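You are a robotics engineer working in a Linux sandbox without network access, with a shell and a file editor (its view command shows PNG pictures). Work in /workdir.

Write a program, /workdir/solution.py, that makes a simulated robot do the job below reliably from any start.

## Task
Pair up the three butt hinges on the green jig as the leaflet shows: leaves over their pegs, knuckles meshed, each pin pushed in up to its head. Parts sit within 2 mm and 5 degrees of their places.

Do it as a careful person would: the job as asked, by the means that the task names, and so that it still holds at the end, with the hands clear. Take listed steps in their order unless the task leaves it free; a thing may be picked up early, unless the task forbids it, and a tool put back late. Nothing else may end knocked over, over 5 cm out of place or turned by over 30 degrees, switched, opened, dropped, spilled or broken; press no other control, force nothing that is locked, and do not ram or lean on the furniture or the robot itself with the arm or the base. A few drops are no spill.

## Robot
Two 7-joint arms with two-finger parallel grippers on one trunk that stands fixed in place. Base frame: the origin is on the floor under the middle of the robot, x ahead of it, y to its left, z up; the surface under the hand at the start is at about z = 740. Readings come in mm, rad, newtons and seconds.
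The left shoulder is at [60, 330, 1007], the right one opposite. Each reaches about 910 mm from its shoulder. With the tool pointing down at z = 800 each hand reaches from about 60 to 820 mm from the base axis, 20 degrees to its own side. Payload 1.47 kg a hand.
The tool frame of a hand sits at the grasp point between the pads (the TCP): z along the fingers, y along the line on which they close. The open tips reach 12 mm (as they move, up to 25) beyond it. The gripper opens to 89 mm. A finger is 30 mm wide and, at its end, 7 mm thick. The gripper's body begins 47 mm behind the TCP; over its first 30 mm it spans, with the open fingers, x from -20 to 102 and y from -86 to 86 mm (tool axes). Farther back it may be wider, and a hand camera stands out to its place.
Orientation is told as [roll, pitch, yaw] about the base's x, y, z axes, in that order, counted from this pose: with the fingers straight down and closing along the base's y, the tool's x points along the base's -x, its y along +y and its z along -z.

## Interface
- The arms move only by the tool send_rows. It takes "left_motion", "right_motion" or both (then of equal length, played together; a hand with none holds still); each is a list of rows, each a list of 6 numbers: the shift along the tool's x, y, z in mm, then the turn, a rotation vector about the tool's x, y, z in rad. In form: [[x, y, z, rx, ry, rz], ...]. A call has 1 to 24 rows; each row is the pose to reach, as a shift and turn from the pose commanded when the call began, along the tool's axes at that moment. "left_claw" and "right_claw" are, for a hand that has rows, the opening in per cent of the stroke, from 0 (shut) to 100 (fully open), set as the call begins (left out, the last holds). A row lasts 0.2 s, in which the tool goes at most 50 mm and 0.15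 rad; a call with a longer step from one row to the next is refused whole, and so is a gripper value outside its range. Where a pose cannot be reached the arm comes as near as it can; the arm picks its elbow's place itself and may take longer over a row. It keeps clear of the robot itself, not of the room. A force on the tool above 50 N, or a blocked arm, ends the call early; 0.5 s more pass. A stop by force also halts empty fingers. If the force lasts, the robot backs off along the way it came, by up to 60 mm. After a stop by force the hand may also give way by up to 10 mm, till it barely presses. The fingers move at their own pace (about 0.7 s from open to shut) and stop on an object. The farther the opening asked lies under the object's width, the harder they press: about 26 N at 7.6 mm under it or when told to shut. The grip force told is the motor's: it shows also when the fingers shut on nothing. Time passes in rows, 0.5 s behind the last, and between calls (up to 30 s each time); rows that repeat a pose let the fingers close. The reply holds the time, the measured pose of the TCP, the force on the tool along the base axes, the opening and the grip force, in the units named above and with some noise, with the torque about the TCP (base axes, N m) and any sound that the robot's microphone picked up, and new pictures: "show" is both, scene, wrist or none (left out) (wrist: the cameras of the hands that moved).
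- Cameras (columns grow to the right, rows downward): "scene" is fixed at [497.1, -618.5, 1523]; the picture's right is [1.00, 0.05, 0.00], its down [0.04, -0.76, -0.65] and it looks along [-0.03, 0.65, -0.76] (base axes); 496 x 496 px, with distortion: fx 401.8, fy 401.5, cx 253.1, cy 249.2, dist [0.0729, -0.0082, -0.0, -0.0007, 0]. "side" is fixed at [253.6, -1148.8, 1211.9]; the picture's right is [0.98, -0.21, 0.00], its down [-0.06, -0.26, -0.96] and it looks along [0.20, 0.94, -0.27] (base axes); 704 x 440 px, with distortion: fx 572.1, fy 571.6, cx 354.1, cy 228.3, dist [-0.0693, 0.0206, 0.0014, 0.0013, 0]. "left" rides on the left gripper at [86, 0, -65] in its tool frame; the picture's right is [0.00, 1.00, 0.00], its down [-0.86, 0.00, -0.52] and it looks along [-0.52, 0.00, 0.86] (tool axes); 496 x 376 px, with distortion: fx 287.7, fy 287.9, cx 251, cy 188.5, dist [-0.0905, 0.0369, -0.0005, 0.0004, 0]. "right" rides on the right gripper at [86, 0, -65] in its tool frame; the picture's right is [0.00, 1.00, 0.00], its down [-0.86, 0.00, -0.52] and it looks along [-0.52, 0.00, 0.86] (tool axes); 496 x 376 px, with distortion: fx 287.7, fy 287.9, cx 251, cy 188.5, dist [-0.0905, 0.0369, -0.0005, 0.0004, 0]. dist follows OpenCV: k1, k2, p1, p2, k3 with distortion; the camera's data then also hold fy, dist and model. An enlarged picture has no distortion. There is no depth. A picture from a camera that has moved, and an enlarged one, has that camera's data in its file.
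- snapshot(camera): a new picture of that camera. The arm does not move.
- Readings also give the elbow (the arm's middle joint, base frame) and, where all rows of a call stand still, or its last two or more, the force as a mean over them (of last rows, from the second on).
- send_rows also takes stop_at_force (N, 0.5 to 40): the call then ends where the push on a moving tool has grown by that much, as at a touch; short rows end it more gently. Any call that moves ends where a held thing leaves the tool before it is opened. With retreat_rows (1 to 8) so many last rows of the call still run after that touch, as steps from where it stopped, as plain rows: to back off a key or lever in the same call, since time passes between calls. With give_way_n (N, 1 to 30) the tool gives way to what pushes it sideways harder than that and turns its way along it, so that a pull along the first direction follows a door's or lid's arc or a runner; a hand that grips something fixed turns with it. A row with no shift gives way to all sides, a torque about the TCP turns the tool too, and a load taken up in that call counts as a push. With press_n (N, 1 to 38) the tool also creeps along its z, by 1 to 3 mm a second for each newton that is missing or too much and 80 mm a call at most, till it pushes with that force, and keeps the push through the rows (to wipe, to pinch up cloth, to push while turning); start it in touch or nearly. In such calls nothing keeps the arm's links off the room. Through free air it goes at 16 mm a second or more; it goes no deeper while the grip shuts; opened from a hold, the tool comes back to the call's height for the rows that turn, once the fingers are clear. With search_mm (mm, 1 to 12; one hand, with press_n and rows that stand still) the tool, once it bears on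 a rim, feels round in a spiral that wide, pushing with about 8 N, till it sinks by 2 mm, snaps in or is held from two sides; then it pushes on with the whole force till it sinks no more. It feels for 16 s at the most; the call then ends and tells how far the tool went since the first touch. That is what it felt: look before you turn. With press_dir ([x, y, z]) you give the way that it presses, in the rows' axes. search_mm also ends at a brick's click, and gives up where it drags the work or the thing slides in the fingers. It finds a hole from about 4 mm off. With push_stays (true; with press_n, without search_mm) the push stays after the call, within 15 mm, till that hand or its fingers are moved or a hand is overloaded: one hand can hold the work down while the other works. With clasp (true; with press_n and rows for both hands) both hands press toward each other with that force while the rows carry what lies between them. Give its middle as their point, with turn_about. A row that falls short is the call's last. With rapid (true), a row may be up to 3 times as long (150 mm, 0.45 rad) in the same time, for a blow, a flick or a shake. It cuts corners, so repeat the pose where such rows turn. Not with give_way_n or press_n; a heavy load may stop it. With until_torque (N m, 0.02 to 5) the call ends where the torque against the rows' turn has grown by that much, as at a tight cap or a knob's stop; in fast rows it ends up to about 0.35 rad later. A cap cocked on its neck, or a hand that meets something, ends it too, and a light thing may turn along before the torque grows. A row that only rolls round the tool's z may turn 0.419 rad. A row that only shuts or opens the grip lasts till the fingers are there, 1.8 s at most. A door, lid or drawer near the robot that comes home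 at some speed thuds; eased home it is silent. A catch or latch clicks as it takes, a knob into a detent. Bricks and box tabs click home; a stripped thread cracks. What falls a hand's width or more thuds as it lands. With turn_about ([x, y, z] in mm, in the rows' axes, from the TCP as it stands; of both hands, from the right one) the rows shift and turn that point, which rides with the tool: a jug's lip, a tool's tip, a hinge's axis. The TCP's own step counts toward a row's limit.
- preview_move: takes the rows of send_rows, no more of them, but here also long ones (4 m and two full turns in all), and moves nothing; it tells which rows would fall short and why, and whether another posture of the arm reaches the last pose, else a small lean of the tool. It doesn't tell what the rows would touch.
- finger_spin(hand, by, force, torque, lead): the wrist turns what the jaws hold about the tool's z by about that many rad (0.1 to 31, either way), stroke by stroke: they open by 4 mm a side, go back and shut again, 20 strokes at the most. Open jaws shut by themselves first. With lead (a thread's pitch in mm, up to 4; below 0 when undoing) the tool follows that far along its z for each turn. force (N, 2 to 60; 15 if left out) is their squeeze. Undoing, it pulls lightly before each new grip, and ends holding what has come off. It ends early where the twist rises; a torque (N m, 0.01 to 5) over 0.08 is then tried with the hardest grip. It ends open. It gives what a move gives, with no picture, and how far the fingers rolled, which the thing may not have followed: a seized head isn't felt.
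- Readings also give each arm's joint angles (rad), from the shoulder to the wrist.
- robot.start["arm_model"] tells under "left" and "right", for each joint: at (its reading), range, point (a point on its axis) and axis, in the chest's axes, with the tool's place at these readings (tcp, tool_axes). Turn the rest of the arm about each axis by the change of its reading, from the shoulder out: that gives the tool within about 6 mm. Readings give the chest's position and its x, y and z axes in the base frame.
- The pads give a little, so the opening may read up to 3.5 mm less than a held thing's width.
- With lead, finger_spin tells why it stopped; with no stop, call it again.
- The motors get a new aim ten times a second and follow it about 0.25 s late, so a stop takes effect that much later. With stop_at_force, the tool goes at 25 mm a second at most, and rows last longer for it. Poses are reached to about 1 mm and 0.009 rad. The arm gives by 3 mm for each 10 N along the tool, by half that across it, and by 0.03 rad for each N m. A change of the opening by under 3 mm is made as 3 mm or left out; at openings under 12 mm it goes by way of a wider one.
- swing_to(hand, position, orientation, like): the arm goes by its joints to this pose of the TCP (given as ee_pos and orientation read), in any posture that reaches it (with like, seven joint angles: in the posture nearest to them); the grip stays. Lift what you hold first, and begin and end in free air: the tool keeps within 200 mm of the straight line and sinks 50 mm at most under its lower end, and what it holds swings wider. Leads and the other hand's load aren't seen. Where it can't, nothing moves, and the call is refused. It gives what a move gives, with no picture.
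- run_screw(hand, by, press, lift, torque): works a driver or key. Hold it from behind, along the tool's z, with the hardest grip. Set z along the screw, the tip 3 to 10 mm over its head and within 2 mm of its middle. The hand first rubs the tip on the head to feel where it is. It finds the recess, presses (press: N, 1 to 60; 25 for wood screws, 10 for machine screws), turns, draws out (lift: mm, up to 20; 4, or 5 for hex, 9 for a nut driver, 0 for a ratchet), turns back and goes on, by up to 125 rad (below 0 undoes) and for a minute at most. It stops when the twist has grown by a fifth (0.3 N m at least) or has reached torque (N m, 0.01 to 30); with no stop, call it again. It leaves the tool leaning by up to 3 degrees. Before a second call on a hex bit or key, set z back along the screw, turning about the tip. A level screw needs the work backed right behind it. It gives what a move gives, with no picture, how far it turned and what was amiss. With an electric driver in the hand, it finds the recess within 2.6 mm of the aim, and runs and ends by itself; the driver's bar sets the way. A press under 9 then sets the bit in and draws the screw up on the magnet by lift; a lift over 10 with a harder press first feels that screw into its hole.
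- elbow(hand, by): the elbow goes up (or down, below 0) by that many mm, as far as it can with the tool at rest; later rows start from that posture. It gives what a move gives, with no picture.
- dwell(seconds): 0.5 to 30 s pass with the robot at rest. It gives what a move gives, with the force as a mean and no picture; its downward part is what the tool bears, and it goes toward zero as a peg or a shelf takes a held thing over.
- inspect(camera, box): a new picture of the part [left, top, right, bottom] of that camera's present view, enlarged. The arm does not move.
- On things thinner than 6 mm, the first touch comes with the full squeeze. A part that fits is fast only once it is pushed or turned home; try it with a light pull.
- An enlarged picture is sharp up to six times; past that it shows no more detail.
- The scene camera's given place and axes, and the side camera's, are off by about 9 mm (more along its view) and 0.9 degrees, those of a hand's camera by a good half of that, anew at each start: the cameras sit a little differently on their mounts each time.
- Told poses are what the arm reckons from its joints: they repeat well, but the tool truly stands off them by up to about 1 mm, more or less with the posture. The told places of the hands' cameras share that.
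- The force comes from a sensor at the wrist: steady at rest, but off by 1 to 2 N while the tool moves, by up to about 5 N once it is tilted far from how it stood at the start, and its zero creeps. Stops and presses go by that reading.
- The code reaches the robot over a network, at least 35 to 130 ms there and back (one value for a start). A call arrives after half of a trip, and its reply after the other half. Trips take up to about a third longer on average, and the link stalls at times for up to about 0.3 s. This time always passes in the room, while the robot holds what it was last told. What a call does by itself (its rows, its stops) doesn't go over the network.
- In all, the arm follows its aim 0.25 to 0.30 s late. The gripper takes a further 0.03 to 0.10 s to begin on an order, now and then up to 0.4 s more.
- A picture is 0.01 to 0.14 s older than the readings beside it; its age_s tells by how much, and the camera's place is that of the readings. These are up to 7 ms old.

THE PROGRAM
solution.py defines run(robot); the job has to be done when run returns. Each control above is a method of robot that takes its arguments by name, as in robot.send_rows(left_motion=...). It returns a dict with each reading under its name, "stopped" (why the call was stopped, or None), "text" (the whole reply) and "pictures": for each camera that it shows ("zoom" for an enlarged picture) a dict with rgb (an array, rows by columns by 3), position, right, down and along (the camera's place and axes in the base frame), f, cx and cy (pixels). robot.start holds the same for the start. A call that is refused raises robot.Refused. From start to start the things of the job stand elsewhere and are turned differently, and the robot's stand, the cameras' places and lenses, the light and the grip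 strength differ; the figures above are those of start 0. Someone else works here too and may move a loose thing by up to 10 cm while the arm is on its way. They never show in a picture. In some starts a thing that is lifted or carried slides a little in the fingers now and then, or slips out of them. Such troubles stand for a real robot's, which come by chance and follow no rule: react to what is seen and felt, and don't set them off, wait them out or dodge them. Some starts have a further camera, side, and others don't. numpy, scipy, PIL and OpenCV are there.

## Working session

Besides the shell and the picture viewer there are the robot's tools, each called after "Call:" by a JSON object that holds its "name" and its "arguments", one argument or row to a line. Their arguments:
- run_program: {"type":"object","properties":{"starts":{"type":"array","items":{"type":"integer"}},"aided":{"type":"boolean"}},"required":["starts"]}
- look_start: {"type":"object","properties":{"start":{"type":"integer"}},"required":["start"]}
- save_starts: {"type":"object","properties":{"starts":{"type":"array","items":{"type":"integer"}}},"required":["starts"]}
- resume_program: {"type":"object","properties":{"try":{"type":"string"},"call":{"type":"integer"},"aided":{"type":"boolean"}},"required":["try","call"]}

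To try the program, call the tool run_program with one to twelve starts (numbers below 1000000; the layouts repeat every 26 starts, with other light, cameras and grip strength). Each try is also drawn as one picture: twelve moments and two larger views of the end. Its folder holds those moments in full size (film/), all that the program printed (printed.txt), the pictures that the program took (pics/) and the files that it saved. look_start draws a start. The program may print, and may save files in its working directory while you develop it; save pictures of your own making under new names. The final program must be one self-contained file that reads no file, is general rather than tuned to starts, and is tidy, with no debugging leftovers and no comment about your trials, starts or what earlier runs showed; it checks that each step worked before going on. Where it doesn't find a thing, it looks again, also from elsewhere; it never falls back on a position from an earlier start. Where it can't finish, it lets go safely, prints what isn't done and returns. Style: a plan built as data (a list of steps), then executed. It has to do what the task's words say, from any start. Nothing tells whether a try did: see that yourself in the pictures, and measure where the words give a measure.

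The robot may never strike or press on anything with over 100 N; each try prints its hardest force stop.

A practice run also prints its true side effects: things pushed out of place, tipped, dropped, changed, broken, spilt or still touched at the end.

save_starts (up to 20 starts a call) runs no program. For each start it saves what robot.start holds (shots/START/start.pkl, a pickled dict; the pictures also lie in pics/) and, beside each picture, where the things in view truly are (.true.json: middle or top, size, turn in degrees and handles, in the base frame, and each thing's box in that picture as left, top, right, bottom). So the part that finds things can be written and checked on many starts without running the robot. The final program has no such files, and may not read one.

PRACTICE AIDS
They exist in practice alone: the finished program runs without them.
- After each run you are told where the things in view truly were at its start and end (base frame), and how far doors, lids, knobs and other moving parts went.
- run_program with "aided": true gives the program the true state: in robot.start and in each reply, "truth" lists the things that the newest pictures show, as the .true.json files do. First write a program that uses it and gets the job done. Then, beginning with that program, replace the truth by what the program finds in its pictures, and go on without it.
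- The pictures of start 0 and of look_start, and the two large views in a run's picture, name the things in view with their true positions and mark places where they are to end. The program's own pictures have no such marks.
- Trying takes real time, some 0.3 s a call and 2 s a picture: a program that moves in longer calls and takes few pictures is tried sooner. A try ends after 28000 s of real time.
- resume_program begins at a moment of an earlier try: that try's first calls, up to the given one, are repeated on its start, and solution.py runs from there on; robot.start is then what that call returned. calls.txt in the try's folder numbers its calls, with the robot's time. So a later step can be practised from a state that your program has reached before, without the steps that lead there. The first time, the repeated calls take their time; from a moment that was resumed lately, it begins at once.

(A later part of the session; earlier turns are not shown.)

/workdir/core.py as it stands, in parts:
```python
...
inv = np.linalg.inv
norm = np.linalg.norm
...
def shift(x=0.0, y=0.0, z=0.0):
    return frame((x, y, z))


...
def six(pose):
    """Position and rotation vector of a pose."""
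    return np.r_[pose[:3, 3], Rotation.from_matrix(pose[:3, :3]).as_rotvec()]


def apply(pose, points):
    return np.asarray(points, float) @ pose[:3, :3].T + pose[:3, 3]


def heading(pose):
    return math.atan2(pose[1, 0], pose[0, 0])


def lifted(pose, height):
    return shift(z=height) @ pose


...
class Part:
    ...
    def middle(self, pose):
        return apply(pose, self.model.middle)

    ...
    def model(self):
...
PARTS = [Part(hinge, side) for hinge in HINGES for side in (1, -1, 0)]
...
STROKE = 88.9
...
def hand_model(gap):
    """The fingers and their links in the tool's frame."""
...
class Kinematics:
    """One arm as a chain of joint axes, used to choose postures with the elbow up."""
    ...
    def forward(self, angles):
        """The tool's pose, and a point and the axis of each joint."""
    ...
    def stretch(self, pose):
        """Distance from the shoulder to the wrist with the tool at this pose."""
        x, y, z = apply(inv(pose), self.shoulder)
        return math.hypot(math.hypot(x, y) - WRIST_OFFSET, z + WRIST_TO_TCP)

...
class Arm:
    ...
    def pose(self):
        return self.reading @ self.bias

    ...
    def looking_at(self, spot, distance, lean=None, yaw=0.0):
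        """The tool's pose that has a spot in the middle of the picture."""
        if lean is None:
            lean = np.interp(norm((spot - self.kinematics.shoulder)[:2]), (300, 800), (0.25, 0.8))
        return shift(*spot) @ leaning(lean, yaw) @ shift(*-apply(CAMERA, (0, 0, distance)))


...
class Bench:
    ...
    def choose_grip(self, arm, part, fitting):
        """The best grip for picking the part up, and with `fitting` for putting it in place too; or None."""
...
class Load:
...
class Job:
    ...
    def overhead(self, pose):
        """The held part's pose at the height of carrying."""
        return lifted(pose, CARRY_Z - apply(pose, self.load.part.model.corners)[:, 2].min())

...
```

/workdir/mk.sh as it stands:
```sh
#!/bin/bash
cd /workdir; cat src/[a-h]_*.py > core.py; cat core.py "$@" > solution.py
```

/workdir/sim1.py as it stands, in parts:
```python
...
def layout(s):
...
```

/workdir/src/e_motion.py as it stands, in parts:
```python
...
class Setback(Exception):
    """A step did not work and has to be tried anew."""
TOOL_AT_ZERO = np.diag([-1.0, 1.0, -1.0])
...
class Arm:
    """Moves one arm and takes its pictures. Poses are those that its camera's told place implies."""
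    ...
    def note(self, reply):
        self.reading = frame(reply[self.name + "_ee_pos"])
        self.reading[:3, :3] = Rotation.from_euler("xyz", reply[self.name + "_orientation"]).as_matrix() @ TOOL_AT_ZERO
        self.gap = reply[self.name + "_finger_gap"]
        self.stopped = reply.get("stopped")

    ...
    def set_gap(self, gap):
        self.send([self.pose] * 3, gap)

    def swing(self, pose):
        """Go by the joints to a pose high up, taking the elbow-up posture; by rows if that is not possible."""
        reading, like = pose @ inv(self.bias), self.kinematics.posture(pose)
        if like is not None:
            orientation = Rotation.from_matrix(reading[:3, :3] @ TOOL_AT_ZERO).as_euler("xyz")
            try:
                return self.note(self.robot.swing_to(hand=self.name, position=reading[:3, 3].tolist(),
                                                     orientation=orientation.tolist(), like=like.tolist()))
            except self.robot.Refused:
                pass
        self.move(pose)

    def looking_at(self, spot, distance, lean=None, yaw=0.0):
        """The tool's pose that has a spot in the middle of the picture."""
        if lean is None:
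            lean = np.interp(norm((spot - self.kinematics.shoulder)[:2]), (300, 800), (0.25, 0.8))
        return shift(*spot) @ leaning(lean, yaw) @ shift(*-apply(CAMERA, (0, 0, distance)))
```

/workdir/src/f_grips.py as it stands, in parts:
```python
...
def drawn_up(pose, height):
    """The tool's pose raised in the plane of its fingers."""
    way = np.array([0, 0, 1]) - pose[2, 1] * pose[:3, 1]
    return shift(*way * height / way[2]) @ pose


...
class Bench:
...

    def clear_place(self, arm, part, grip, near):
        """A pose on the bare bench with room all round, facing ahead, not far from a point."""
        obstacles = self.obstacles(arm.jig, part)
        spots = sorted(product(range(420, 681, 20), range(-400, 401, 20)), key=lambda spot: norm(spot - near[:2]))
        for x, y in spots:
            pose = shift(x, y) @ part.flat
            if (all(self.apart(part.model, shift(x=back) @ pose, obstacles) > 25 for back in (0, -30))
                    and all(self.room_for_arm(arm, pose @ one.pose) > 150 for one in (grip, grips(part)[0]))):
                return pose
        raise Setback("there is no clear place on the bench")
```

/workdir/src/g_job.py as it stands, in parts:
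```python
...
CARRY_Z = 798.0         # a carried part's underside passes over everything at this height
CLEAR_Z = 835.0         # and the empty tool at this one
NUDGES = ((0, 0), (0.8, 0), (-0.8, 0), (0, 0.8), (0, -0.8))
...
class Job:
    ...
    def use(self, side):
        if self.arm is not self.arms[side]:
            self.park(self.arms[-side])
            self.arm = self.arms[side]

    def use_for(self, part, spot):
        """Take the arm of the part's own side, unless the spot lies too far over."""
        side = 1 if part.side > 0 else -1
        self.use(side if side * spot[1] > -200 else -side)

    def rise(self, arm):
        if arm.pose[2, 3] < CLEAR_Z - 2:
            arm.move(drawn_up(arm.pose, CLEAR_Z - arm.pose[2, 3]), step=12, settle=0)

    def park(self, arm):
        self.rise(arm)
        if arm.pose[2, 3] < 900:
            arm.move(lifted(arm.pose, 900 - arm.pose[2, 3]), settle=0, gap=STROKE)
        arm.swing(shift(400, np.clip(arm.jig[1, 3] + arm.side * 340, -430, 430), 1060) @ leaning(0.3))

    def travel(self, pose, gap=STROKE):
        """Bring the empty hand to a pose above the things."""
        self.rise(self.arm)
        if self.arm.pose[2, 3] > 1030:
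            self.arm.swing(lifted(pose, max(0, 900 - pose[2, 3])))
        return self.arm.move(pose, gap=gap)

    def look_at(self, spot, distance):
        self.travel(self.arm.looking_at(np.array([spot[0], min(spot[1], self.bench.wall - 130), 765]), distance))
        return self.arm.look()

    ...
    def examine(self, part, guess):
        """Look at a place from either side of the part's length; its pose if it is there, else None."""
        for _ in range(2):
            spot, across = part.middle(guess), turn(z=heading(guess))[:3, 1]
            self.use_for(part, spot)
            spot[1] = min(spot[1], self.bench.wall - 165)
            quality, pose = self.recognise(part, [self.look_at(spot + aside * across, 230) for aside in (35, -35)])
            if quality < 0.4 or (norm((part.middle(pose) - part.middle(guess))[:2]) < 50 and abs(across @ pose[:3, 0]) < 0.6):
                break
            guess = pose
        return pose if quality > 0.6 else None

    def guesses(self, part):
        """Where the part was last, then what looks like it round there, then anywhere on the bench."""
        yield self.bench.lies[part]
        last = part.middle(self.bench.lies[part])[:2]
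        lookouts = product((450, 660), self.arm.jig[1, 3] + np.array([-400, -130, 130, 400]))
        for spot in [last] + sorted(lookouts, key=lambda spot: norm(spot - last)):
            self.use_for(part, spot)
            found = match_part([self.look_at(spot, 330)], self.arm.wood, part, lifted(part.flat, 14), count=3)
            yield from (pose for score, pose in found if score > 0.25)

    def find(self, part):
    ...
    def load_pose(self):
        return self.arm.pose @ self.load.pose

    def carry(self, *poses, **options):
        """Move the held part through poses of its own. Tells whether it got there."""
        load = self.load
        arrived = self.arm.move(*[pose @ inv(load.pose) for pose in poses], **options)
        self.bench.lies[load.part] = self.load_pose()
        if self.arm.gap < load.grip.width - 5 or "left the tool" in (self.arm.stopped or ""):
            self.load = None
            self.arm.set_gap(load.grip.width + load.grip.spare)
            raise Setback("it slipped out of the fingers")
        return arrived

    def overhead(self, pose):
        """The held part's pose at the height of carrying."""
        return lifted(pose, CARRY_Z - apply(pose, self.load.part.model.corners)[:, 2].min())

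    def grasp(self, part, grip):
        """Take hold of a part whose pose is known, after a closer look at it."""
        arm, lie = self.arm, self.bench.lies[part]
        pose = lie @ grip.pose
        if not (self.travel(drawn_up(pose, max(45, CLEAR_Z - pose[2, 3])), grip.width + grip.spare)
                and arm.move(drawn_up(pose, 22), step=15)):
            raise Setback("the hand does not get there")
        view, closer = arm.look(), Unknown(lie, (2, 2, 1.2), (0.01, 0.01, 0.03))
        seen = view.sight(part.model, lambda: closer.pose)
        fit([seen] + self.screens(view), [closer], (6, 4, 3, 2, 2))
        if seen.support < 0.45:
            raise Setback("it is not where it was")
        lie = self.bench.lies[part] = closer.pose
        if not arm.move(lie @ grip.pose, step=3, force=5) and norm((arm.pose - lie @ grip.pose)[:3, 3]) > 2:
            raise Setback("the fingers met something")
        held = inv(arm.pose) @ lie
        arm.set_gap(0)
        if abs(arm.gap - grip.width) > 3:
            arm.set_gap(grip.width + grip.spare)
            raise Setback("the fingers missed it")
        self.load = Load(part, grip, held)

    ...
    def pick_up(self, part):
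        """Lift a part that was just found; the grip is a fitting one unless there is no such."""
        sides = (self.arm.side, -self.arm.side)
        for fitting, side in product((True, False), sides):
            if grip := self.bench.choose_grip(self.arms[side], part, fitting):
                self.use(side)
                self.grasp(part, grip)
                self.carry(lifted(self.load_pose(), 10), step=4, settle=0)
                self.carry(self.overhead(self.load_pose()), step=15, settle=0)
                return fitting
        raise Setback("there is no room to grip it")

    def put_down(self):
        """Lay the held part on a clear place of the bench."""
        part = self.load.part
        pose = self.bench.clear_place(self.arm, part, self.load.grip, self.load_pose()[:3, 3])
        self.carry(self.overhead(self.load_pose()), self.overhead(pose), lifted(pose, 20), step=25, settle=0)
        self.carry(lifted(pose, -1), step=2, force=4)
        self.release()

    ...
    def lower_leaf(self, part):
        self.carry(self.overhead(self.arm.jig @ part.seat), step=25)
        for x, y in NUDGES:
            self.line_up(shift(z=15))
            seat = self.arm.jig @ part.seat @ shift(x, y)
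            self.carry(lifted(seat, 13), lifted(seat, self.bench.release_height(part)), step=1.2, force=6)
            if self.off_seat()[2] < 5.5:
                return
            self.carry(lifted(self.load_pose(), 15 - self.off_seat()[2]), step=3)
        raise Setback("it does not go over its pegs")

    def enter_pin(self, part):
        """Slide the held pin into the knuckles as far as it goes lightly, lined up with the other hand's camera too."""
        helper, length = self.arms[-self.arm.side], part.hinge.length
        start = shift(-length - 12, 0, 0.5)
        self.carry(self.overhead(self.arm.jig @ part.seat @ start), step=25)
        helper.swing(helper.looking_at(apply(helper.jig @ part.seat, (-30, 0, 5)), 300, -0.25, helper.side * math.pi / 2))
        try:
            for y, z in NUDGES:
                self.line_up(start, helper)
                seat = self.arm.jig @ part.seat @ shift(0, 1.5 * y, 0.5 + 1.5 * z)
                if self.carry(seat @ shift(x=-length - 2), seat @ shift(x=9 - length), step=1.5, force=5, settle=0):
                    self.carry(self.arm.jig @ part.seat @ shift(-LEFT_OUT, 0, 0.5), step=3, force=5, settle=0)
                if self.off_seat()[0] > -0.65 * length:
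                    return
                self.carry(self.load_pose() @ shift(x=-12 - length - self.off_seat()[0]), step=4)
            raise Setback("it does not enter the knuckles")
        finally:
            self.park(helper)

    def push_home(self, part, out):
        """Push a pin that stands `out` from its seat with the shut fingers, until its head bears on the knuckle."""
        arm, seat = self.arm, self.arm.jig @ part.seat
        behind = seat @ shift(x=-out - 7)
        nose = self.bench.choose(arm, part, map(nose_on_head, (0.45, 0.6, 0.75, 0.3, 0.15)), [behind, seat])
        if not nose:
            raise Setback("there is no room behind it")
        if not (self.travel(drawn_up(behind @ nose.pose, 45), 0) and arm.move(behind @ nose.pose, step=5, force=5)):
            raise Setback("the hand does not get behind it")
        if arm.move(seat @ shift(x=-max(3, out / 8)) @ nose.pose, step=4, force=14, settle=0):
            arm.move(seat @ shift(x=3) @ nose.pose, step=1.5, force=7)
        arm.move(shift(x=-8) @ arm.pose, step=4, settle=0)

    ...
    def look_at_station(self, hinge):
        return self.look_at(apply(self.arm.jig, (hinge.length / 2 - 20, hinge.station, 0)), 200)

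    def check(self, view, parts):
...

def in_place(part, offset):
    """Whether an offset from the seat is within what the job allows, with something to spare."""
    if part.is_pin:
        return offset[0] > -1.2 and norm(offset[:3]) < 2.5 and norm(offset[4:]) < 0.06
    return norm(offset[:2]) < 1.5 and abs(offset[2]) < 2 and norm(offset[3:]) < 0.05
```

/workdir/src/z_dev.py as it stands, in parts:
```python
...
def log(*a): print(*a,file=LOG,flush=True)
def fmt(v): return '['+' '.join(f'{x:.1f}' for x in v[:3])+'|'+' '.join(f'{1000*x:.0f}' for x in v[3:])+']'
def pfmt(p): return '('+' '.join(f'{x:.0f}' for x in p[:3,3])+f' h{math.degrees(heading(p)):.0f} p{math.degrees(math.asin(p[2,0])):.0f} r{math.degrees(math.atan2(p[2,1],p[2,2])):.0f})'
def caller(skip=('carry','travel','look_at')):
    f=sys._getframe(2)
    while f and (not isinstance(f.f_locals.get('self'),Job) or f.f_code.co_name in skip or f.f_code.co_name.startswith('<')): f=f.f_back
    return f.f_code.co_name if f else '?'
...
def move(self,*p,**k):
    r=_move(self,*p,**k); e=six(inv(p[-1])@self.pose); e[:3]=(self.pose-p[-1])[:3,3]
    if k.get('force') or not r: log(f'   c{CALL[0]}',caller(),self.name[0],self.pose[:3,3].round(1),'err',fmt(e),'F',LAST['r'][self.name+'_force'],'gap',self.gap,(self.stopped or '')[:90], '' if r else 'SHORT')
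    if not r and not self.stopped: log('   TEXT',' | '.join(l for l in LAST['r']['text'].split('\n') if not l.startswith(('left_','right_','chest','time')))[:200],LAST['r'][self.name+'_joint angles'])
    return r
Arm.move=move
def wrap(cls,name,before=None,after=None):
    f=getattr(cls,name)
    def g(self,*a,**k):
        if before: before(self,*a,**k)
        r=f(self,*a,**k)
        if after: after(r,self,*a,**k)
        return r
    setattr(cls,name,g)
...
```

```bash
cd /workdir && cat > sim2.py <<'E'
from sim1 import *
import sys
Q3,Q5,W5,Q6=map(float,sys.argv[1:5])
def posture(self, pose):
    x, y = pose[:2, 3] - self.shoulder[:2]
    bearing = math.atan2(y, x) * self.axes[0, 2]
    right=self.shoulder[1]<0
    angles = np.array([bearing, 0.2, Q3*right, 2.0, Q5*right, 0.8, bearing - heading(pose) * self.axes[0, 2]-Q5*right])
    liked=angles.copy()
    ease = np.array([0, 0, 1.0, 0, W5, Q6, 0])
    for _ in range(80):
        now, points, axes = self.forward(angles)
        error = np.r_[(pose[:3, 3] - now[:3, 3]) / 300, six(pose @ inv(now))[3:]]
        jacobian = np.vstack([np.cross(axes, now[:3, 3] - points).T / 300, axes.T])
        step = np.linalg.lstsq(np.vstack([300 * jacobian, np.diag(ease), np.eye(7)]),
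                               np.r_[300 * error, ease * (liked-angles), np.zeros(7)], rcond=None)[0]
        angles = np.clip(angles + step * min(1, 0.3 / norm(step)), self.limits[0] + 0.1, self.limits[1] - 0.1)
        if norm(step) < 2e-3:
            break
    return angles if norm(error) < 3e-3 else None
Kinematics.posture=posture
for s in range(13):
    job=layout(s); out=[]
    for p in PARTS:
        arm=job.arm=job.arms[1 if p.side>0 else -1]
        if p.side<=0:
            g=job.bench.choose_grip(arm,p,True)
            if g is None: out.append('nogrip'); continue
            job.load=Load(p,g,inv(g.pose))
            seat=arm.jig@p.seat@(shift(-p.hinge.length-12) if p.is_pin else np.eye(4))
            corners=np.vstack([apply(inv(g.pose),p.model.corners),hand_model(40).corners])
            K=arm.kinematics; qa,qb=K.posture(job.overhead(job.bench.lies[p])@g.pose),K.posture(job.overhead(seat)@g.pose)
            F=[K.forward(q) for q in np.linspace(qa,qb,15)]
            h=np.array([apply(f[0],corners)[:,2].min() for f in F])
            out.append(f'{min(h[0],h[-1])-h.min():2.0f}/{h.max()-max(h[0],h[-1]):2.0f}'+(f'({qa[2]:.1f},{qa[4]:.1f},{qa[5]:.2f}>{qb[2]:.1f},{qb[4]:.1f},{qb[5]:.2f})' if p.is_pin else f'[{qa[5]:.2f}]'))
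        job.bench.seated.add(p)
    print(s,' '.join(out))
E
python sim2.py 0.4 -1.2 0.5 1.0 & python sim2.py 0.0 -1.2 0.5 2.0 > /tmp/b; wait; echo; cat /tmp/b
```

```text
0  0/25[0.32]  0/ 3(0.5,-1.9,0.42>0.4,-1.4,0.79)  0/16[0.19]  0/ 0(0.6,-2.0,0.36>0.4,-1.6,0.65)  1/ 0[0.46]  2/ 0(0.6,-2.1,0.30>0.5,-1.8,0.50)
1  0/20[0.33]  4/ 0(0.7,-2.0,0.30>0.4,-1.5,0.71)  0/14[0.18]  8/ 0(0.7,-2.0,0.26>0.5,-1.7,0.57)  1/ 0[0.47] 11/ 0(0.8,-2.0,0.22>0.5,-1.9,0.43)
2  0/20[0.12] 15/ 0(0.9,-2.2,0.21>0.4,-1.5,0.73)  0/ 9[-0.02] 36/ 0(1.0,-2.1,0.21>0.4,-1.7,0.58)  1/ 0[0.27] 46/ 0(1.0,-2.0,0.19>0.5,-1.9,0.42)
3  0/53[0.33]  0/ 7(0.6,-2.0,0.31>0.4,-1.3,0.83)  0/31[0.20]  0/ 0(0.7,-2.1,0.27>0.4,-1.5,0.70)  0/12[0.30]  8/ 0(0.8,-2.1,0.23>0.5,-1.7,0.57)
4  0/12[-0.11] 97/ 0(1.1,-1.8,0.21>0.4,-1.6,0.64)  0/ 5[0.11] 20/ 0(0.5,-1.9,-0.31>0.5,-1.8,0.50)  0/ 4[0.02] 70/ 0(1.1,-1.3,0.18>0.5,-2.0,0.35)
5 34/ 0[0.15]  0/ 1(0.6,-1.8,0.37>0.4,-1.4,0.75) 11/ 0[0.38]  2/ 0(0.6,-1.9,0.32>0.4,-1.6,0.63)  1/ 4[0.25]  4/ 0(0.7,-2.0,0.28>0.5,-1.7,0.50)
6  0/26[0.03]  4/ 0(0.8,-2.3,0.21>0.4,-1.5,0.71)  0/12[0.14] 25/ 0(1.0,-2.2,0.22>0.5,-1.7,0.57)  0/19[-0.04] 39/ 0(1.0,-2.1,0.21>0.5,-1.9,0.43)
7  0/36[0.26]  2/ 0(0.7,-1.9,0.29>0.4,-1.3,0.83)  0/21[0.13]  9/ 0(0.7,-2.0,0.25>0.4,-1.5,0.70)  0/ 6[0.34] 14/ 0(0.8,-2.0,0.22>0.5,-1.7,0.57)
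8 16/ 0[0.33] 13/ 0(0.8,-2.1,0.22>0.4,-1.6,0.64) 16/ 0[0.39] 21/ 0(0.8,-2.0,0.20>0.5,-1.8,0.50)  6/ 0[0.27] 22/ 0(0.9,-1.9,0.17>0.5,-2.0,0.35)
9  0/27[0.51]  1/ 0(0.7,-1.9,0.29>0.4,-1.4,0.75)  0/30[0.24]  7/ 0(0.7,-2.0,0.25>0.4,-1.6,0.63)  0/ 4[0.53] 11/ 0(0.8,-2.0,0.22>0.5,-1.7,0.50)
10  0/20[0.05]  0/ 4(0.7,-2.3,0.22>0.4,-1.5,0.73)  0/ 2[-0.09] 11/ 0(0.9,-2.3,0.21>0.4,-1.7,0.58)  0/ 1[0.20] 34/ 0(1.0,-2.3,0.22>0.5,-1.9,0.42)
11  0/17[0.20]  0/ 8(0.5,-2.0,0.35>0.4,-1.5,0.73)  0/16[0.37]  0/ 4(0.5,-2.2,0.28>0.4,-1.7,0.58)  1/ 1[0.16]  0/ 1(0.6,-2.4,0.22>0.5,-1.9,0.42)
12  0/32[0.16] 16/ 0(1.0,-2.3,0.22>0.4,-1.3,0.85)  0/18[0.02] 52/ 0(1.1,-2.2,0.24>0.4,-1.5,0.72)  0/ 4[0.30] 65/ 0(1.1,-2.0,0.21>0.4,-1.7,0.58)

0  0/16[0.32]  5/ 0(0.6,-1.9,0.45>0.2,-1.3,0.70)  4/15[0.30]  8/ 0(0.7,-2.0,0.41>0.3,-1.5,0.59) 18/ 0[0.42] 17/ 0(0.8,-2.1,0.40>0.3,-1.8,0.46)
1  0/18[0.31] 37/ 0(0.9,-2.0,0.47>0.2,-1.4,0.64)  0/ 5[0.15] 48/ 0(1.0,-2.0,0.49>0.4,-1.6,0.53)  7/ 0[0.45] 53/ 0(1.1,-2.0,0.51>0.4,-1.9,0.41)
2  0/ 9[0.13] 125/ 0(1.3,-2.1,0.58>0.2,-1.4,0.65) 15/ 2[0.05] 131/ 0(1.3,-2.1,0.59>0.3,-1.6,0.53) 25/ 0[0.25] 130/ 0(1.3,-2.0,0.59>0.3,-1.9,0.39)
3  0/41[0.39] 27/ 0(0.9,-2.0,0.45>0.1,-1.2,0.73)  0/45[0.23] 46/ 0(1.0,-2.1,0.48>0.3,-1.4,0.64)  3/ 1[0.29] 63/ 0(1.2,-2.1,0.52>0.4,-1.6,0.54)
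4  0/ 7[-0.08] 75/ 0(0.6,-0.8,-0.29>0.3,-1.5,0.59)  4/ 8[0.09] 157/ 0(1.4,-1.8,0.60>0.4,-1.8,0.47) 31/ 0[0.03] 115/ 0(1.4,-1.7,0.57>0.5,-2.0,0.34)
5 179/ 0[0.64] 16/ 0(0.7,-1.9,0.47>0.2,-1.3,0.67) 13/ 0[0.45] 20/ 0(0.9,-1.9,0.46>0.3,-1.5,0.59) 26/ 0[0.27] 23/ 0(1.0,-2.0,0.47>0.5,-1.7,0.50)
6  0/11[0.05] 111/ 0(1.3,-2.1,0.58>0.2,-1.4,0.64) 15/ 1[0.16] 118/ 0(1.3,-2.1,0.60>0.4,-1.6,0.53) 32/ 0[0.69] 109/ 0(1.3,-2.1,0.60>0.4,-1.9,0.41)
7  0/24[0.35] 52/ 0(0.9,-2.0,0.47>0.1,-1.2,0.73) 30/ 0[0.56] 61/ 0(1.0,-2.0,0.49>0.3,-1.4,0.64)  0/ 6[0.43] 66/ 0(1.1,-2.0,0.51>0.4,-1.6,0.54)
8 21/ 0[0.34] 80/ 0(1.1,-2.1,0.52>0.3,-1.5,0.59) 40/ 0[0.44] 83/ 0(1.2,-2.0,0.54>0.4,-1.8,0.47) 55/ 0[0.24] 72/ 0(1.2,-2.0,0.54>0.5,-2.0,0.34)
9  0/20[0.47] 42/ 0(1.0,-2.0,0.47>0.2,-1.3,0.67)  0/21[0.22] 50/ 0(1.1,-2.0,0.49>0.3,-1.5,0.59)  0/ 1[0.50] 50/ 0(1.1,-2.0,0.51>0.5,-1.7,0.50)
10  0/ 9[0.04] 86/ 0(1.2,-2.2,0.55>0.2,-1.4,0.65) 16/ 0[-0.07] 114/ 0(1.3,-2.2,0.60>0.3,-1.6,0.53) 19/ 0[0.18] 127/ 0(1.3,-2.1,0.62>0.3,-1.9,0.39)
11  0/28[0.21]  0/ 6(0.4,-2.0,0.33>0.2,-1.4,0.65)  0/29[0.35]  0/ 4(0.4,-2.2,0.26>0.3,-1.6,0.53) 38/ 0[0.20]  0/ 1(0.5,-2.5,0.20>0.3,-1.9,0.39)
12  0/27[0.15] 173/ 0(1.3,-2.1,0.62>0.1,-1.2,0.74)  0/11[0.00] 170/ 0(1.3,-2.1,0.62>0.2,-1.4,0.65)  0/ 4[0.31] 157/ 0(1.4,-2.0,0.61>0.3,-1.6,0.53)
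```

```bash
cd /workdir && cat > sim3.py <<'E'
from sim1 import *
job=layout(4)
for side in (1,-1):
  arm=job.arms[side]
  for dist in (230,330):
    print('side',side,'dist',dist,'wall',job.bench.wall)
    for x in range(300,801,70):
        row=[]
        for y in range(-560,421,90):
            spot=np.array([x,y,765.])
            d=norm((spot-arm.kinematics.shoulder)[:2])
            lean=np.interp(d,(200,330,450,800),(-0.35,0.0,0.35,0.8))
            P=arm.looking_at(spot,dist,lean)
            P=lifted(P,max(0,880-P[2,3]))
            q=arm.kinematics.posture(P); st=arm.kinematics.stretch(P)
            row.append(f'{st:4.0f}/'+('  - ' if q is None else f'{min(999,job.bench.wall-arm.kinematics.forward(q)[1][3:,1].max()):3.0f} '))
        print(x,''.join(row))
print(list(range(-560,421,90)))
for l in (-0.35,0,.25,.54,.8): print(l,arm.looking_at(np.array([0,0,765.]),230,l)[:3,3],arm.looking_at(np.array([0,0,765.]),200,l)[:3,3])
E
python sim3.py
```

```text
side 1 dist 230 wall 489.0
300  815/  -  725/  -  637/444  551/374  470/303  395/231  336/166  313/138  310/141  316/152  319/149 
370  817/  -  727/  -  639/445  557/379  479/312  409/245  347/185  318/151  313/146  317/153  319/149 
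440  825/  -  736/  -  647/450  568/386  494/322  427/261  369/207  323/167  308/153  308/154  309/149 
510  838/  -  751/  -  664/  -  583/394  512/334  449/276  394/226  351/188  320/166  301/159  296/149 
580  856/  -  771/  -  687/  -  604/401  535/346  475/291  423/243  382/206  352/180  335/166  330/149 
650  880/  -  797/  -  716/  -  637/408  562/356  504/305  455/259  416/220  388/191  371/171  366/149 
720  908/  -  828/  -  750/  -  674/  -  603/365  538/317  491/272  454/232  427/200  411/177  407/149 
790  940/  -  863/  -  788/  -  717/  -  649/  -  588/326  533/283  495/242  470/208  455/190  450/149 
side 1 dist 330 wall 489.0
300  827/  -  738/  -  653/  -  573/355  500/275  435/200  391/145  386/141  396/154  410/161  415/149 
370  826/  -  737/  -  652/  -  575/360  506/284  445/214  396/159  384/143  393/151  405/158  409/149 
440  831/  -  743/  -  656/  -  581/367  515/295  458/230  412/179  377/148  377/147  385/154  388/149 
510  842/  -  755/  -  669/  -  591/375  527/307  473/247  428/199  395/167  373/153  361/153  358/149 
580  858/  -  773/  -  689/  -  606/385  543/320  490/263  447/216  414/184  392/166  380/160  376/149 
650  879/  -  796/  -  715/  -  635/400  561/333  510/278  468/233  436/199  413/178  401/166  397/149 
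720  905/  -  825/  -  746/  -  670/  -  597/349  532/293  491/248  459/212  437/187  425/170  421/149 
790  936/  -  858/  -  782/  -  710/  -  641/367  578/310  522/262  487/224  465/196  452/174  449/149 
side -1 dist 230 wall 489.0
300  310/797  311/805  318/815  319/779  312/689  310/599  322/509  364/419  436/329  515/239  599/149 
370  314/807  315/808  318/815  318/779  315/689  314/599  328/509  380/419  447/329  522/239  603/149 
440  313/819  308/812  309/816  309/779  308/689  312/599  347/509  400/419  463/329  534/239  612/149 
510  339/839  312/822  298/819  298/779  310/689  335/599  374/509  424/419  483/329  551/239  626/149 
580  371/856  345/835  332/823  331/779  343/689  367/599  404/509  451/419  508/329  572/239  650/  - 
650  405/869  381/843  368/826  368/779  379/689  402/599  437/509  482/419  536/329  603/239  681/  - 
720  444/881  420/851  408/830  408/779  418/689  441/599  473/509  516/419  573/329  642/239  716/  - 
790  485/890  463/859  452/844  451/779  462/689  483/599  514/509  563/419  621/329  686/  -  756/  - 
side -1 dist 330 wall 489.0
300  389/805  401/818  413/821  414/779  403/689  390/599  386/509  410/419  470/329  540/239  617/149 
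370  386/805  398/815  407/819  408/779  399/689  387/599  384/509  422/419  478/329  544/239  617/149 
440  372/804  380/810  387/816  387/779  381/689  372/599  395/509  436/419  489/329  551/239  622/149 
510  387/821  368/812  359/815  359/779  367/689  384/599  412/509  452/419  502/329  562/239  631/149 
580  406/837  387/823  378/819  377/779  386/689  403/599  431/509  470/419  518/329  576/239  652/  - 
650  427/851  408/833  399/823  398/779  407/689  425/599  452/509  490/419  537/329  601/239  679/  - 
720  451/863  432/841  422/826  422/779  431/689  449/599  476/509  513/419  567/329  638/239  712/  - 
790  479/874  460/848  450/829  449/779  458/689  476/599  503/509  553/419  613/329  679/  -  750/  - 
[-560, -470, -380, -290, -200, -110, -20, 70, 160, 250, 340]
-0.35 [  75.91    0.00  878.04] [  52.54    0.00  859.23]
0 [  32.54    0.00  897.22] [  17.04    0.00  871.53]
0.25 [ -1.18   0.00 901.16] [ -9.84   0.00 872.44]
0.54 [-40.07   0.00 895.14] [-40.16   0.00 865.14]
0.8 [-72.17   0.00 880.46] [-64.55   0.00 851.45]
```

```bash
cd /workdir && python - <<'E'
import re
def sub(path, old, new, n=1):
    s=open(path).read(); assert s.count(old)>=1, (path, old); open(path,'w').write(s.replace(old,new) if n==0 else s.replace(old,new,n))
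s=open('src/b_arm.py').read()
i=s.index('    def posture(self, pose):')
s=s[:i]+'''    def posture(self, pose):
        """Joint angles for the pose with the elbow up, or None.

        Where the tool leans far forward, the right elbow goes outward so that the wrist stays bent.
        """
        x, y = pose[:2, 3] - self.shoulder[:2]
        sense = self.axes[0, 2]
        bearing, out = math.atan2(y, x) * sense, sense > 0 and pose[0, 2] > 0.55
        angles = liked = np.array([bearing, 0.2, 0.4 * out, 2.0, -1.2 * out, 0.8, bearing - heading(pose) * sense + 1.2 * out])
        ease = np.array([0, 0, 1, 0, 0.5, 1, 0] if out else [0, 0, 1, 0, 0.3, 0, 0])
        lowest, highest = self.limits[0] + 0.1, self.limits[1] - 0.1
        lowest[5] = 0.1 if out else lowest[5]
        for _ in range(80):
            now, points, axes = self.forward(angles)
            error = np.r_[(pose[:3, 3] - now[:3, 3]) / 300, six(pose @ inv(now))[3:]]
            jacobian = np.vstack([np.cross(axes, now[:3, 3] - points).T / 300, axes.T])
            step = np.linalg.lstsq(np.vstack([300 * jacobian, np.diag(ease), np.eye(7)]),
                                   np.r_[300 * error, ease * (liked - angles), np.zeros(7)], rcond=None)[0]
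            angles = np.clip(angles + step * min(1, 0.3 / norm(step)), lowest, highest)
            if norm(step) < 2e-3:
                break
        return angles if norm(error) < 3e-3 else None

    def dip(self, start, end, corners):
        """How far corners that ride with the tool sink under both ends of the way from one posture to another."""
        heights = [apply(self.forward(angles)[0], corners)[:, 2].min() for angles in np.linspace(start, end, 12)]
        return min(heights[0], heights[-1]) - min(heights)
'''
open('src/b_arm.py','w').write(s)
E
./mk.sh src/z_dev.py; sed -e '/^Kinematics.posture=posture/d' -e 's/^Q3,Q5.*//' sim2.py > sim4.py; time python sim4.py
```

```text
0  0/20[0.32]  0/ 3(0.5,-1.9,0.42>0.4,-1.4,0.79)  0/23[0.23]  0/ 0(0.6,-2.0,0.36>0.4,-1.6,0.65)  0/ 0[0.40]  2/ 0(0.6,-2.1,0.30>0.5,-1.8,0.50)
1  0/13[0.22]  4/ 0(0.7,-2.0,0.30>0.4,-1.5,0.71)  0/13[0.13]  8/ 0(0.7,-2.0,0.26>0.5,-1.7,0.57)  0/ 0[0.32] 11/ 0(0.8,-2.0,0.22>0.5,-1.9,0.43)
2  0/20[0.13] 15/ 0(0.9,-2.2,0.21>0.4,-1.5,0.73)  0/20[0.01] 36/ 0(1.0,-2.1,0.21>0.4,-1.7,0.58)  0/ 4[0.23] 46/ 0(1.0,-2.0,0.19>0.5,-1.9,0.42)
3  0/53[0.33]  0/ 7(0.6,-2.0,0.31>0.4,-1.3,0.83)  0/39[0.20]  0/ 0(0.7,-2.1,0.27>0.4,-1.5,0.70)  0/12[0.29]  8/ 0(0.8,-2.1,0.23>0.5,-1.7,0.57)
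4  0/19[-0.12] 97/ 0(1.1,-1.8,0.21>0.4,-1.6,0.64)  0/20[0.09] 85/ 0(1.1,-1.6,0.15>0.5,-1.8,0.50)  0/16[0.03] 70/ 0(1.1,-1.3,0.18>0.5,-2.0,0.35)
5 15/ 5[0.29]  0/ 1(0.6,-1.8,0.37>0.4,-1.4,0.75)  0/ 3[0.42]  2/ 0(0.6,-1.9,0.32>0.4,-1.6,0.63)  0/ 7[0.23]  4/ 0(0.7,-2.0,0.28>0.5,-1.7,0.50)
6  0/20[0.05]  4/ 0(0.8,-2.3,0.21>0.4,-1.5,0.71)  0/14[0.16] 25/ 0(1.0,-2.2,0.22>0.5,-1.7,0.57)  0/ 8[-0.05] 39/ 0(1.0,-2.1,0.21>0.5,-1.9,0.43)
7  0/36[0.26]  2/ 0(0.7,-1.9,0.29>0.4,-1.3,0.83)  0/ 4[-0.01]  9/ 0(0.7,-2.0,0.25>0.4,-1.5,0.70)  0/ 3[0.15] 14/ 0(0.8,-2.0,0.22>0.5,-1.7,0.57)
8  0/ 6[0.32] 13/ 0(0.8,-2.1,0.22>0.4,-1.6,0.64)  1/ 0[0.42] 21/ 0(0.8,-2.0,0.20>0.5,-1.8,0.50)  0/ 5[0.22] 22/ 0(0.9,-1.9,0.17>0.5,-2.0,0.35)
9  0/27[0.51]  1/ 0(0.7,-1.9,0.29>0.4,-1.4,0.75)  0/20[0.19]  7/ 0(0.7,-2.0,0.25>0.4,-1.6,0.63)  0/ 2[0.38] 11/ 0(0.8,-2.0,0.22>0.5,-1.7,0.50)
10  0/18[0.04]  0/ 4(0.7,-2.3,0.22>0.4,-1.5,0.73)  0/14[-0.08] 11/ 0(0.9,-2.3,0.21>0.4,-1.7,0.58)  0/ 5[0.14] 34/ 0(1.0,-2.3,0.23>0.5,-1.9,0.42)
11  0/29[0.20]  0/ 8(0.5,-2.0,0.35>0.4,-1.5,0.73)  0/30[0.36]  0/ 4(0.5,-2.2,0.28>0.4,-1.7,0.58)  0/10[0.19]  0/ 1(0.6,-2.4,0.22>0.5,-1.9,0.42)
12  0/18[0.07] 16/ 0(1.0,-2.3,0.22>0.4,-1.3,0.85)  0/12[-0.03] 52/ 0(1.1,-2.2,0.24>0.4,-1.5,0.72)  0/ 4[0.16] 65/ 0(1.1,-2.0,0.21>0.4,-1.7,0.58)
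real	0m5.194s
user	0m4.973s
sys	0m0.135s
```

```bash
cd /workdir && cat > ed.py <<'E'
def sub(path, old, new):
    s=open('src/'+path).read(); assert s.count(old)==1, (path, s.count(old), old); open('src/'+path,'w').write(s.replace(old,new))
E
python - <<'E'
from ed import sub
sub('e_motion.py','''        self.gap = reply[self.name + "_finger_gap"]
''','''        self.angles = np.array(reply[self.name + "_joint angles"])
        self.gap = reply[self.name + "_finger_gap"]
''')
sub('e_motion.py','''        """Go by the joints to a pose high up, taking the elbow-up posture; by rows if that is not possible."""
        reading, like = pose @ inv(self.bias), self.kinematics.posture(pose)
        if like is not None:
            orientation = Rotation.from_matrix(reading[:3, :3] @ TOOL_AT_ZERO).as_euler("xyz")
            try:
                return self.note(self.robot.swing_to(hand=self.name, position=reading[:3, 3].tolist(),
                                                     orientation=orientation.tolist(), like=like.tolist()))
            except self.robot.Refused:
                pass
        self.move(pose)
''','''        """Go by the joints into the preferred posture, which rows would not keep; by rows if that is not possible."""
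        reading, like = pose @ inv(self.bias), self.kinematics.posture(pose)
        if like is None:
            return self.move(pose)
        orientation = Rotation.from_matrix(reading[:3, :3] @ TOOL_AT_ZERO).as_euler("xyz")
        try:
            self.note(self.robot.swing_to(hand=self.name, position=reading[:3, 3].tolist(),
                                          orientation=orientation.tolist(), like=like.tolist()))
        except self.robot.Refused:
            return self.move(pose)
        return not self.stopped

    def cross(self, pose, corners):
        """Swing to a pose low over the things, unless the held corners would dip on the way; then go straight."""
        like = self.kinematics.posture(pose)
        if like is not None and self.kinematics.dip(self.angles, like, corners) < 3:
            return self.swing(pose)
        return self.move(pose, step=25)

    def range_to(self, spot):
        return norm(spot[:2] - self.kinematics.shoulder[:2])
''')
sub('e_motion.py','''np.interp(norm((spot - self.kinematics.shoulder)[:2]), (300, 800), (0.25, 0.8))''','''np.interp(self.range_to(spot), (220, 320, 800, 880), (-0.2, 0.25, 0.8, 1.05))''')
sub('g_job.py','''CLEAR_Z = 835.0 ''','''CLEAR_Z = 880.0 ''')
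sub('g_job.py','''    def use_for(self, part, spot):
        """Take the arm of the part's own side, unless the spot lies too far over."""
        side = 1 if part.side > 0 else -1
        self.use(side if side * spot[1] > -200 else -side)
''','''    def use_near(self, spot, side):
        """Take the arm of this side, unless the spot is too far off for it."""
        mine, other = (self.arms[one].range_to(spot) for one in (side, -side))
        self.use(side if mine < max(835, other) else -side)
''')
sub('g_job.py','''        self.rise(arm)
        if arm.pose[2, 3] < 900:
            arm.move(lifted(arm.pose, 900 - arm.pose[2, 3]), settle=0, gap=STROKE)
''','''        self.rise(arm)
''')
sub('g_job.py','''        if self.arm.pose[2, 3] > 1030:
            self.arm.swing(lifted(pose, max(0, 900 - pose[2, 3])))
        return self.arm.move(pose, gap=gap)

    def look_at(self, spot, distance):
        self.travel(self.arm.looking_at(np.array([spot[0], min(spot[1], self.bench.wall - 130), 765]), distance))
''','''        if not (self.arm.swing(lifted(pose, max(0, CLEAR_Z - pose[2, 3]))) and self.arm.move(pose, gap=gap)):
            raise Setback("the hand does not get there")

    def look_at(self, spot, distance):
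        self.travel(self.arm.looking_at(np.array([spot[0], min(spot[1], self.bench.wall - 130), 765]), distance))
''')
sub('g_job.py','''            self.use_for(part, spot)
            spot[1]''','''            self.use_near(spot, part.side or -1)
            spot[1]''')
sub('g_job.py','''            self.use_for(part, spot)
            found''','''            self.use_near(spot, part.side or -1)
            found''')
sub('g_job.py','''        lookouts = product((450, 660), self.arm.jig[1, 3] + np.array([-400, -130, 130, 400]))
''','''        lookouts = np.array(list(product((450, 660), self.arm.jig[1, 3] + np.array([-400, -130, 130, 400]))))
''')
sub('g_job.py','''            yield from (pose for score, pose in found if score > 0.25)
''','''            yield from (pose for score, pose in found if score > 0.25 and on_bench(part.middle(pose)))
''')
sub('g_job.py','''        load = self.load
        arrived = self.arm.move(*[pose @ inv(load.pose) for pose in poses], **options)
        self.bench.lies[load.part] = self.load_pose()
        if self.arm.gap < load.grip.width - 5 or "left the tool" in (self.arm.stopped or ""):
            self.load = None
            self.arm.set_gap(load.grip.width + load.grip.spare)
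            raise Setback("it slipped out of the fingers")
        return arrived

    def overhead(self, pose):
        """The held part's pose at the height of carrying."""
        return lifted(pose, CARRY_Z - apply(pose, self.load.part.model.corners)[:, 2].min())
''','''        arrived = self.arm.move(*[pose @ inv(self.load.pose) for pose in poses], **options)
        self.feel_load()
        return arrived

    def feel_load(self):
        load = self.load
        self.bench.lies[load.part] = self.load_pose()
        if self.arm.gap < load.grip.width - 5 or "left the tool" in (self.arm.stopped or ""):
            self.load = None
            self.arm.set_gap(load.grip.width + load.grip.spare)
            raise Setback("it slipped out of the fingers")

    def overhead(self, pose):
        """The held part's pose at the height of carrying."""
        return lifted(pose, CARRY_Z - apply(pose, self.load.part.model.corners)[:, 2].min())

    def carry_over(self, pose):
        """Bring the held part over a pose of its own, at the height of carrying."""
        self.carry(self.overhead(self.load_pose()), step=15, settle=0)
        corners = np.vstack([apply(self.load.pose, self.load.part.model.corners), hand_model(round(self.arm.gap)).corners])
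        arrived = self.arm.cross(self.overhead(pose) @ inv(self.load.pose), corners)
        self.feel_load()
        if not arrived:
            raise Setback("the hand does not get there with it")
''')
sub('g_job.py','''        if not (self.travel(drawn_up(pose, max(45, CLEAR_Z - pose[2, 3])), grip.width + grip.spare)
                and arm.move(drawn_up(pose, 22), step=15)):
            raise Setback("the hand does not get there")
''','''        self.travel(drawn_up(pose, max(45, CLEAR_Z - pose[2, 3])), grip.width + grip.spare)
        if not arm.move(drawn_up(pose, 22), step=15):
            raise Setback("the hand does not get there")
''')
sub('g_job.py','''                self.carry(self.overhead(self.load_pose()), step=15, settle=0)
                return fitting''','''                return fitting''')
sub('g_job.py','''        part = self.load.part
        pose = self.bench.clear_place(self.arm, part, self.load.grip, self.load_pose()[:3, 3])
        self.carry(self.overhead(self.load_pose()), self.overhead(pose), lifted(pose, 20), step=25, settle=0)
''','''        pose = self.bench.clear_place(self.arm, self.load.part, self.load.grip)
        self.carry_over(pose)
        self.carry(lifted(pose, 20), step=15, settle=0)
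''')
sub('g_job.py','''        self.carry(self.overhead(self.arm.jig @ part.seat), step=25)
''','''        self.carry_over(self.arm.jig @ part.seat)
''')
sub('g_job.py','''        self.carry(self.overhead(self.arm.jig @ part.seat @ start), step=25)
''','''        self.carry_over(self.arm.jig @ part.seat @ start)
''')
sub('g_job.py','''        if not (self.travel(drawn_up(behind @ nose.pose, 45), 0) and arm.move(behind @ nose.pose, step=5, force=5)):
''','''        self.travel(drawn_up(behind @ nose.pose, 45), 0)
        if not arm.move(behind @ nose.pose, step=5, force=5):
''')
sub('g_job.py','''        return self.look_at(apply(self.arm.jig, (hinge.length / 2 - 20, hinge.station, 0)), 200)
''','''        spot = hinge.length / 2 - 20, hinge.station, 0
        self.use_near(apply(self.arm.jig, spot), self.arm.side)
        return self.look_at(apply(self.arm.jig, spot), 200)
''')
sub('g_job.py','''def in_place(part, offset):''','''def on_bench(spot):
    return 270 < spot[0] < 900 and spot[1] > -720


def in_place(part, offset):''')
sub('f_grips.py','''    def clear_place(self, arm, part, grip, near):
        """A pose on the bare bench with room all round, facing ahead, not far from a point."""
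        obstacles = self.obstacles(arm.jig, part)
        spots = sorted(product(range(420, 681, 20), range(-400, 401, 20)), key=lambda spot: norm(spot - near[:2]))
''','''    def clear_place(self, arm, part, grip):
        """A pose on the bare bench with room all round, facing ahead, where both hands reach it if possible."""
        obstacles = self.obstacles(arm.jig, part)
        spots = sorted(product(range(400, 681, 20), range(-400, 401, 20)), key=lambda spot: math.hypot(spot[0] - 500, spot[1]))
''')
sub('z_dev.py',"skip=('carry','travel','look_at')","skip=('carry','travel','look_at','carry_over')")
sub('z_dev.py',"def wrap(cls","""_cross=Arm.cross
def cross(self,pose,corners):
    like=self.kinematics.posture(pose); q=self.angles
    r=_cross(self,pose,corners)
    log(f'   c{CALL[0]} CROSS',self.name[0],'dip',like is not None and round(self.kinematics.dip(q,like,corners)),q[[2,4,5]],'->',self.angles[[2,4,5]],'like',like is not None and like[[2,4,5]],'err',fmt(six(inv(pose)@self.pose)),r)
    return r
Arm.cross=cross
def wrap(cls""")
E
./mk.sh src/z_dev.py; python -c "import solution"
cat > sim3.py <<'E'
from sim1 import *
job=layout(4)
for side in (1,-1):
  arm=job.arms[side]
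  for dist in (200,230,330):
    print('side',side,'dist',dist,'wall',job.bench.wall)
    for x in range(270,901,90):
        row=[]
        for y in range(-720,361,90):
            spot=np.array([x,y,765.])
            if arm.range_to(spot)>max(870,job.arms[-side].range_to(spot)): row.append('    .    '); continue
            P=arm.looking_at(spot,dist)
            P=lifted(P,max(0,880-P[2,3]))
            q=arm.kinematics.posture(P); st=arm.kinematics.stretch(P)
            row.append(f'{st:4.0f}/'+('  - ' if q is None else f'{min(999,job.bench.wall-arm.kinematics.forward(q)[1][3:,1].max()):3.0f} '))
        print(x,''.join(row))
print(list(range(-720,361,90)))
E
python sim3.py
```

```text
side 1 dist 200 wall 489.0
270     .        .        .     706/  -  617/428  529/362  444/292  364/218  290/143  227/ 78  238/100  263/141  259/129 
360     .        .        .     705/  -  620/431  536/367  456/302  381/236  313/174  257/128  216/109  210/133  212/129 
450     .        .        .        .     632/436  552/376  477/315  407/256  346/204  295/166  259/149  238/151  235/129 
540     .        .        .        .     647/441  577/385  506/329  442/276  386/228  340/192  307/170  289/162  287/129 
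630     .        .        .        .        .     603/395  543/343  483/293  432/248  391/211  361/184  345/166  343/129 
720     .        .        .        .        .        .     577/355  531/308  484/264  447/226  420/195  405/175  403/129 
810     .        .        .        .        .        .        .     568/319  535/276  507/238  483/205  470/195  468/129 
900     .        .        .        .        .        .        .        .     586/283  552/344  535/279  525/207  524/124 
side 1 dist 230 wall 489.0
270     .        .        .     706/  -  617/428  531/358  448/285  369/208  299/133  241/ 72  258/106  284/146  281/129 
360     .        .        .     704/  -  620/430  537/364  458/296  385/228  321/166  269/121  232/106  229/134  232/129 
450     .        .        .        .     631/435  551/373  477/310  410/250  351/197  304/160  270/144  252/149  249/129 
540     .        .        .        .     643/440  575/384  505/326  442/271  388/223  345/187  314/167  297/160  294/129 
630     .        .        .        .        .     598/394  539/342  481/290  431/245  391/208  363/182  347/166  345/129 
720     .        .        .        .        .        .     570/354  526/307  480/262  443/224  417/193  403/172  401/129 
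810     .        .        .        .        .        .        .     558/318  527/275  501/237  477/203  464/194  462/129 
900     .        .        .        .        .        .        .        .     574/283  539/348  523/277  514/206  513/123 
side 1 dist 330 wall 489.0
270     .        .        .     720/  -  636/424  555/336  479/254  411/174  354/105  312/ 65  347/124  380/155  377/129 
360     .        .        .     712/  -  634/424  556/341  486/265  423/194  371/137  333/104  308/103  314/137  318/129 
450     .        .        .        .     639/430  565/351  499/280  440/217  392/167  356/137  332/131  320/145  319/129 
540     .        .        .        .     640/434  581/364  517/298  463/240  417/194  383/165  360/153  347/154  346/129 
630     .        .        .        .        .     591/376  542/316  489/262  446/218  413/187  390/169  378/162  377/129 
720     .        .        .        .        .        .     555/332  522/282  480/239  448/205  426/182  414/167  413/129 
810     .        .        .        .        .        .        .     528/298  507/255  489/220  468/192  456/171  455/129 
900     .        .        .        .        .        .        .        .     530/269  494/227  482/280  477/208  476/126 
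side -1 dist 200 wall 489.0
270  338/853  267/779  226/737  248/775  259/809  263/759  238/669  227/579  290/489  364/399  445/309  530/219  617/129 
360  357/874  293/817  242/778  207/771  212/806  210/759  216/669  257/579  314/489  381/399  456/309  536/219  620/129 
450  386/898  328/849  282/818  250/807  235/815  238/759  259/669  296/579  346/489  407/399  477/309  553/219  632/129 
540  422/999  369/875  328/843  300/826  287/820  289/759  308/669  340/579  386/489  442/399  506/309  577/219  647/129 
630  465/999  417/999  380/861  354/837  343/822  345/759  361/669  391/579  432/489  484/399  543/309  603/219     .    
720  515/999  471/999  437/999  414/939  403/849  405/759  420/669  447/579  484/489  531/399  577/309     .        .    
810  556/999  526/999  498/999  478/939  468/849  470/759  483/669  508/579  535/489  568/399     .        .        .    
900  616/999  573/  -  545/  -  531/939  524/849  525/759  535/669  552/579     .        .        .        .        .    
side -1 dist 230 wall 489.0
270  345/843  278/770  243/737  269/783  281/812  284/759  258/669  241/579  299/489  370/399  448/309  531/219  618/129 
360  363/866  302/808  255/772  224/770  232/807  229/759  232/669  269/579  321/489  386/399  458/309  537/219  620/129 
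450  389/891  334/842  291/812  262/804  249/814  252/759  270/669  304/579  352/489  410/399  478/309  552/219  631/129 
540  423/944  372/870  333/839  307/824  294/820  297/759  314/669  345/579  388/489  442/399  505/309  575/219  644/129 
630  463/999  417/999  380/858  356/835  345/822  347/759  363/669  391/579  431/489  481/399  540/309  599/219     .    
720  510/999  467/999  433/999  411/939  401/849  403/759  418/669  443/579  480/489  526/399  571/309     .        .    
810  546/999  519/999  492/999  472/939  462/849  464/759  477/669  501/579  527/489  558/399     .        .        .    
900  604/999  560/  -  533/  -  519/939  513/849  514/759  523/669  539/579     .        .        .        .        .    
side -1 dist 330 wall 489.0
270  391/809  338/747  321/744  360/800  377/817  380/759  347/669  312/579  354/489  411/399  479/309  555/219  636/129 
360  404/833  357/782  323/760  303/770  318/809  314/759  308/669  333/579  371/489  423/399  486/309  557/219  634/129 
450  423/858  379/814  347/793  327/794  319/812  320/759  333/669  356/579  393/489  441/399  499/309  566/219  639/129 
540  446/892  405/842  374/819  354/812  346/817  347/759  360/669  383/579  417/489  463/399  518/309  581/219  640/129 
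630  474/933  434/877  404/839  385/826  377/820  378/759  391/669  413/579  446/489  490/399  542/309  591/219     .    
720  507/999  469/929  440/882  421/852  413/834  415/759  426/669  448/579  480/489  522/399  555/309     .        .    
810  519/999  503/999  481/990  463/939  455/849  456/759  468/669  489/579  507/489  528/399     .        .        .    
900  563/999  515/  -  489/  -  480/  -  476/849  477/759  482/669  494/579     .        .        .        .        .    
[-720, -630, -540, -450, -360, -270, -180, -90, 0, 90, 180, 270, 360]
```

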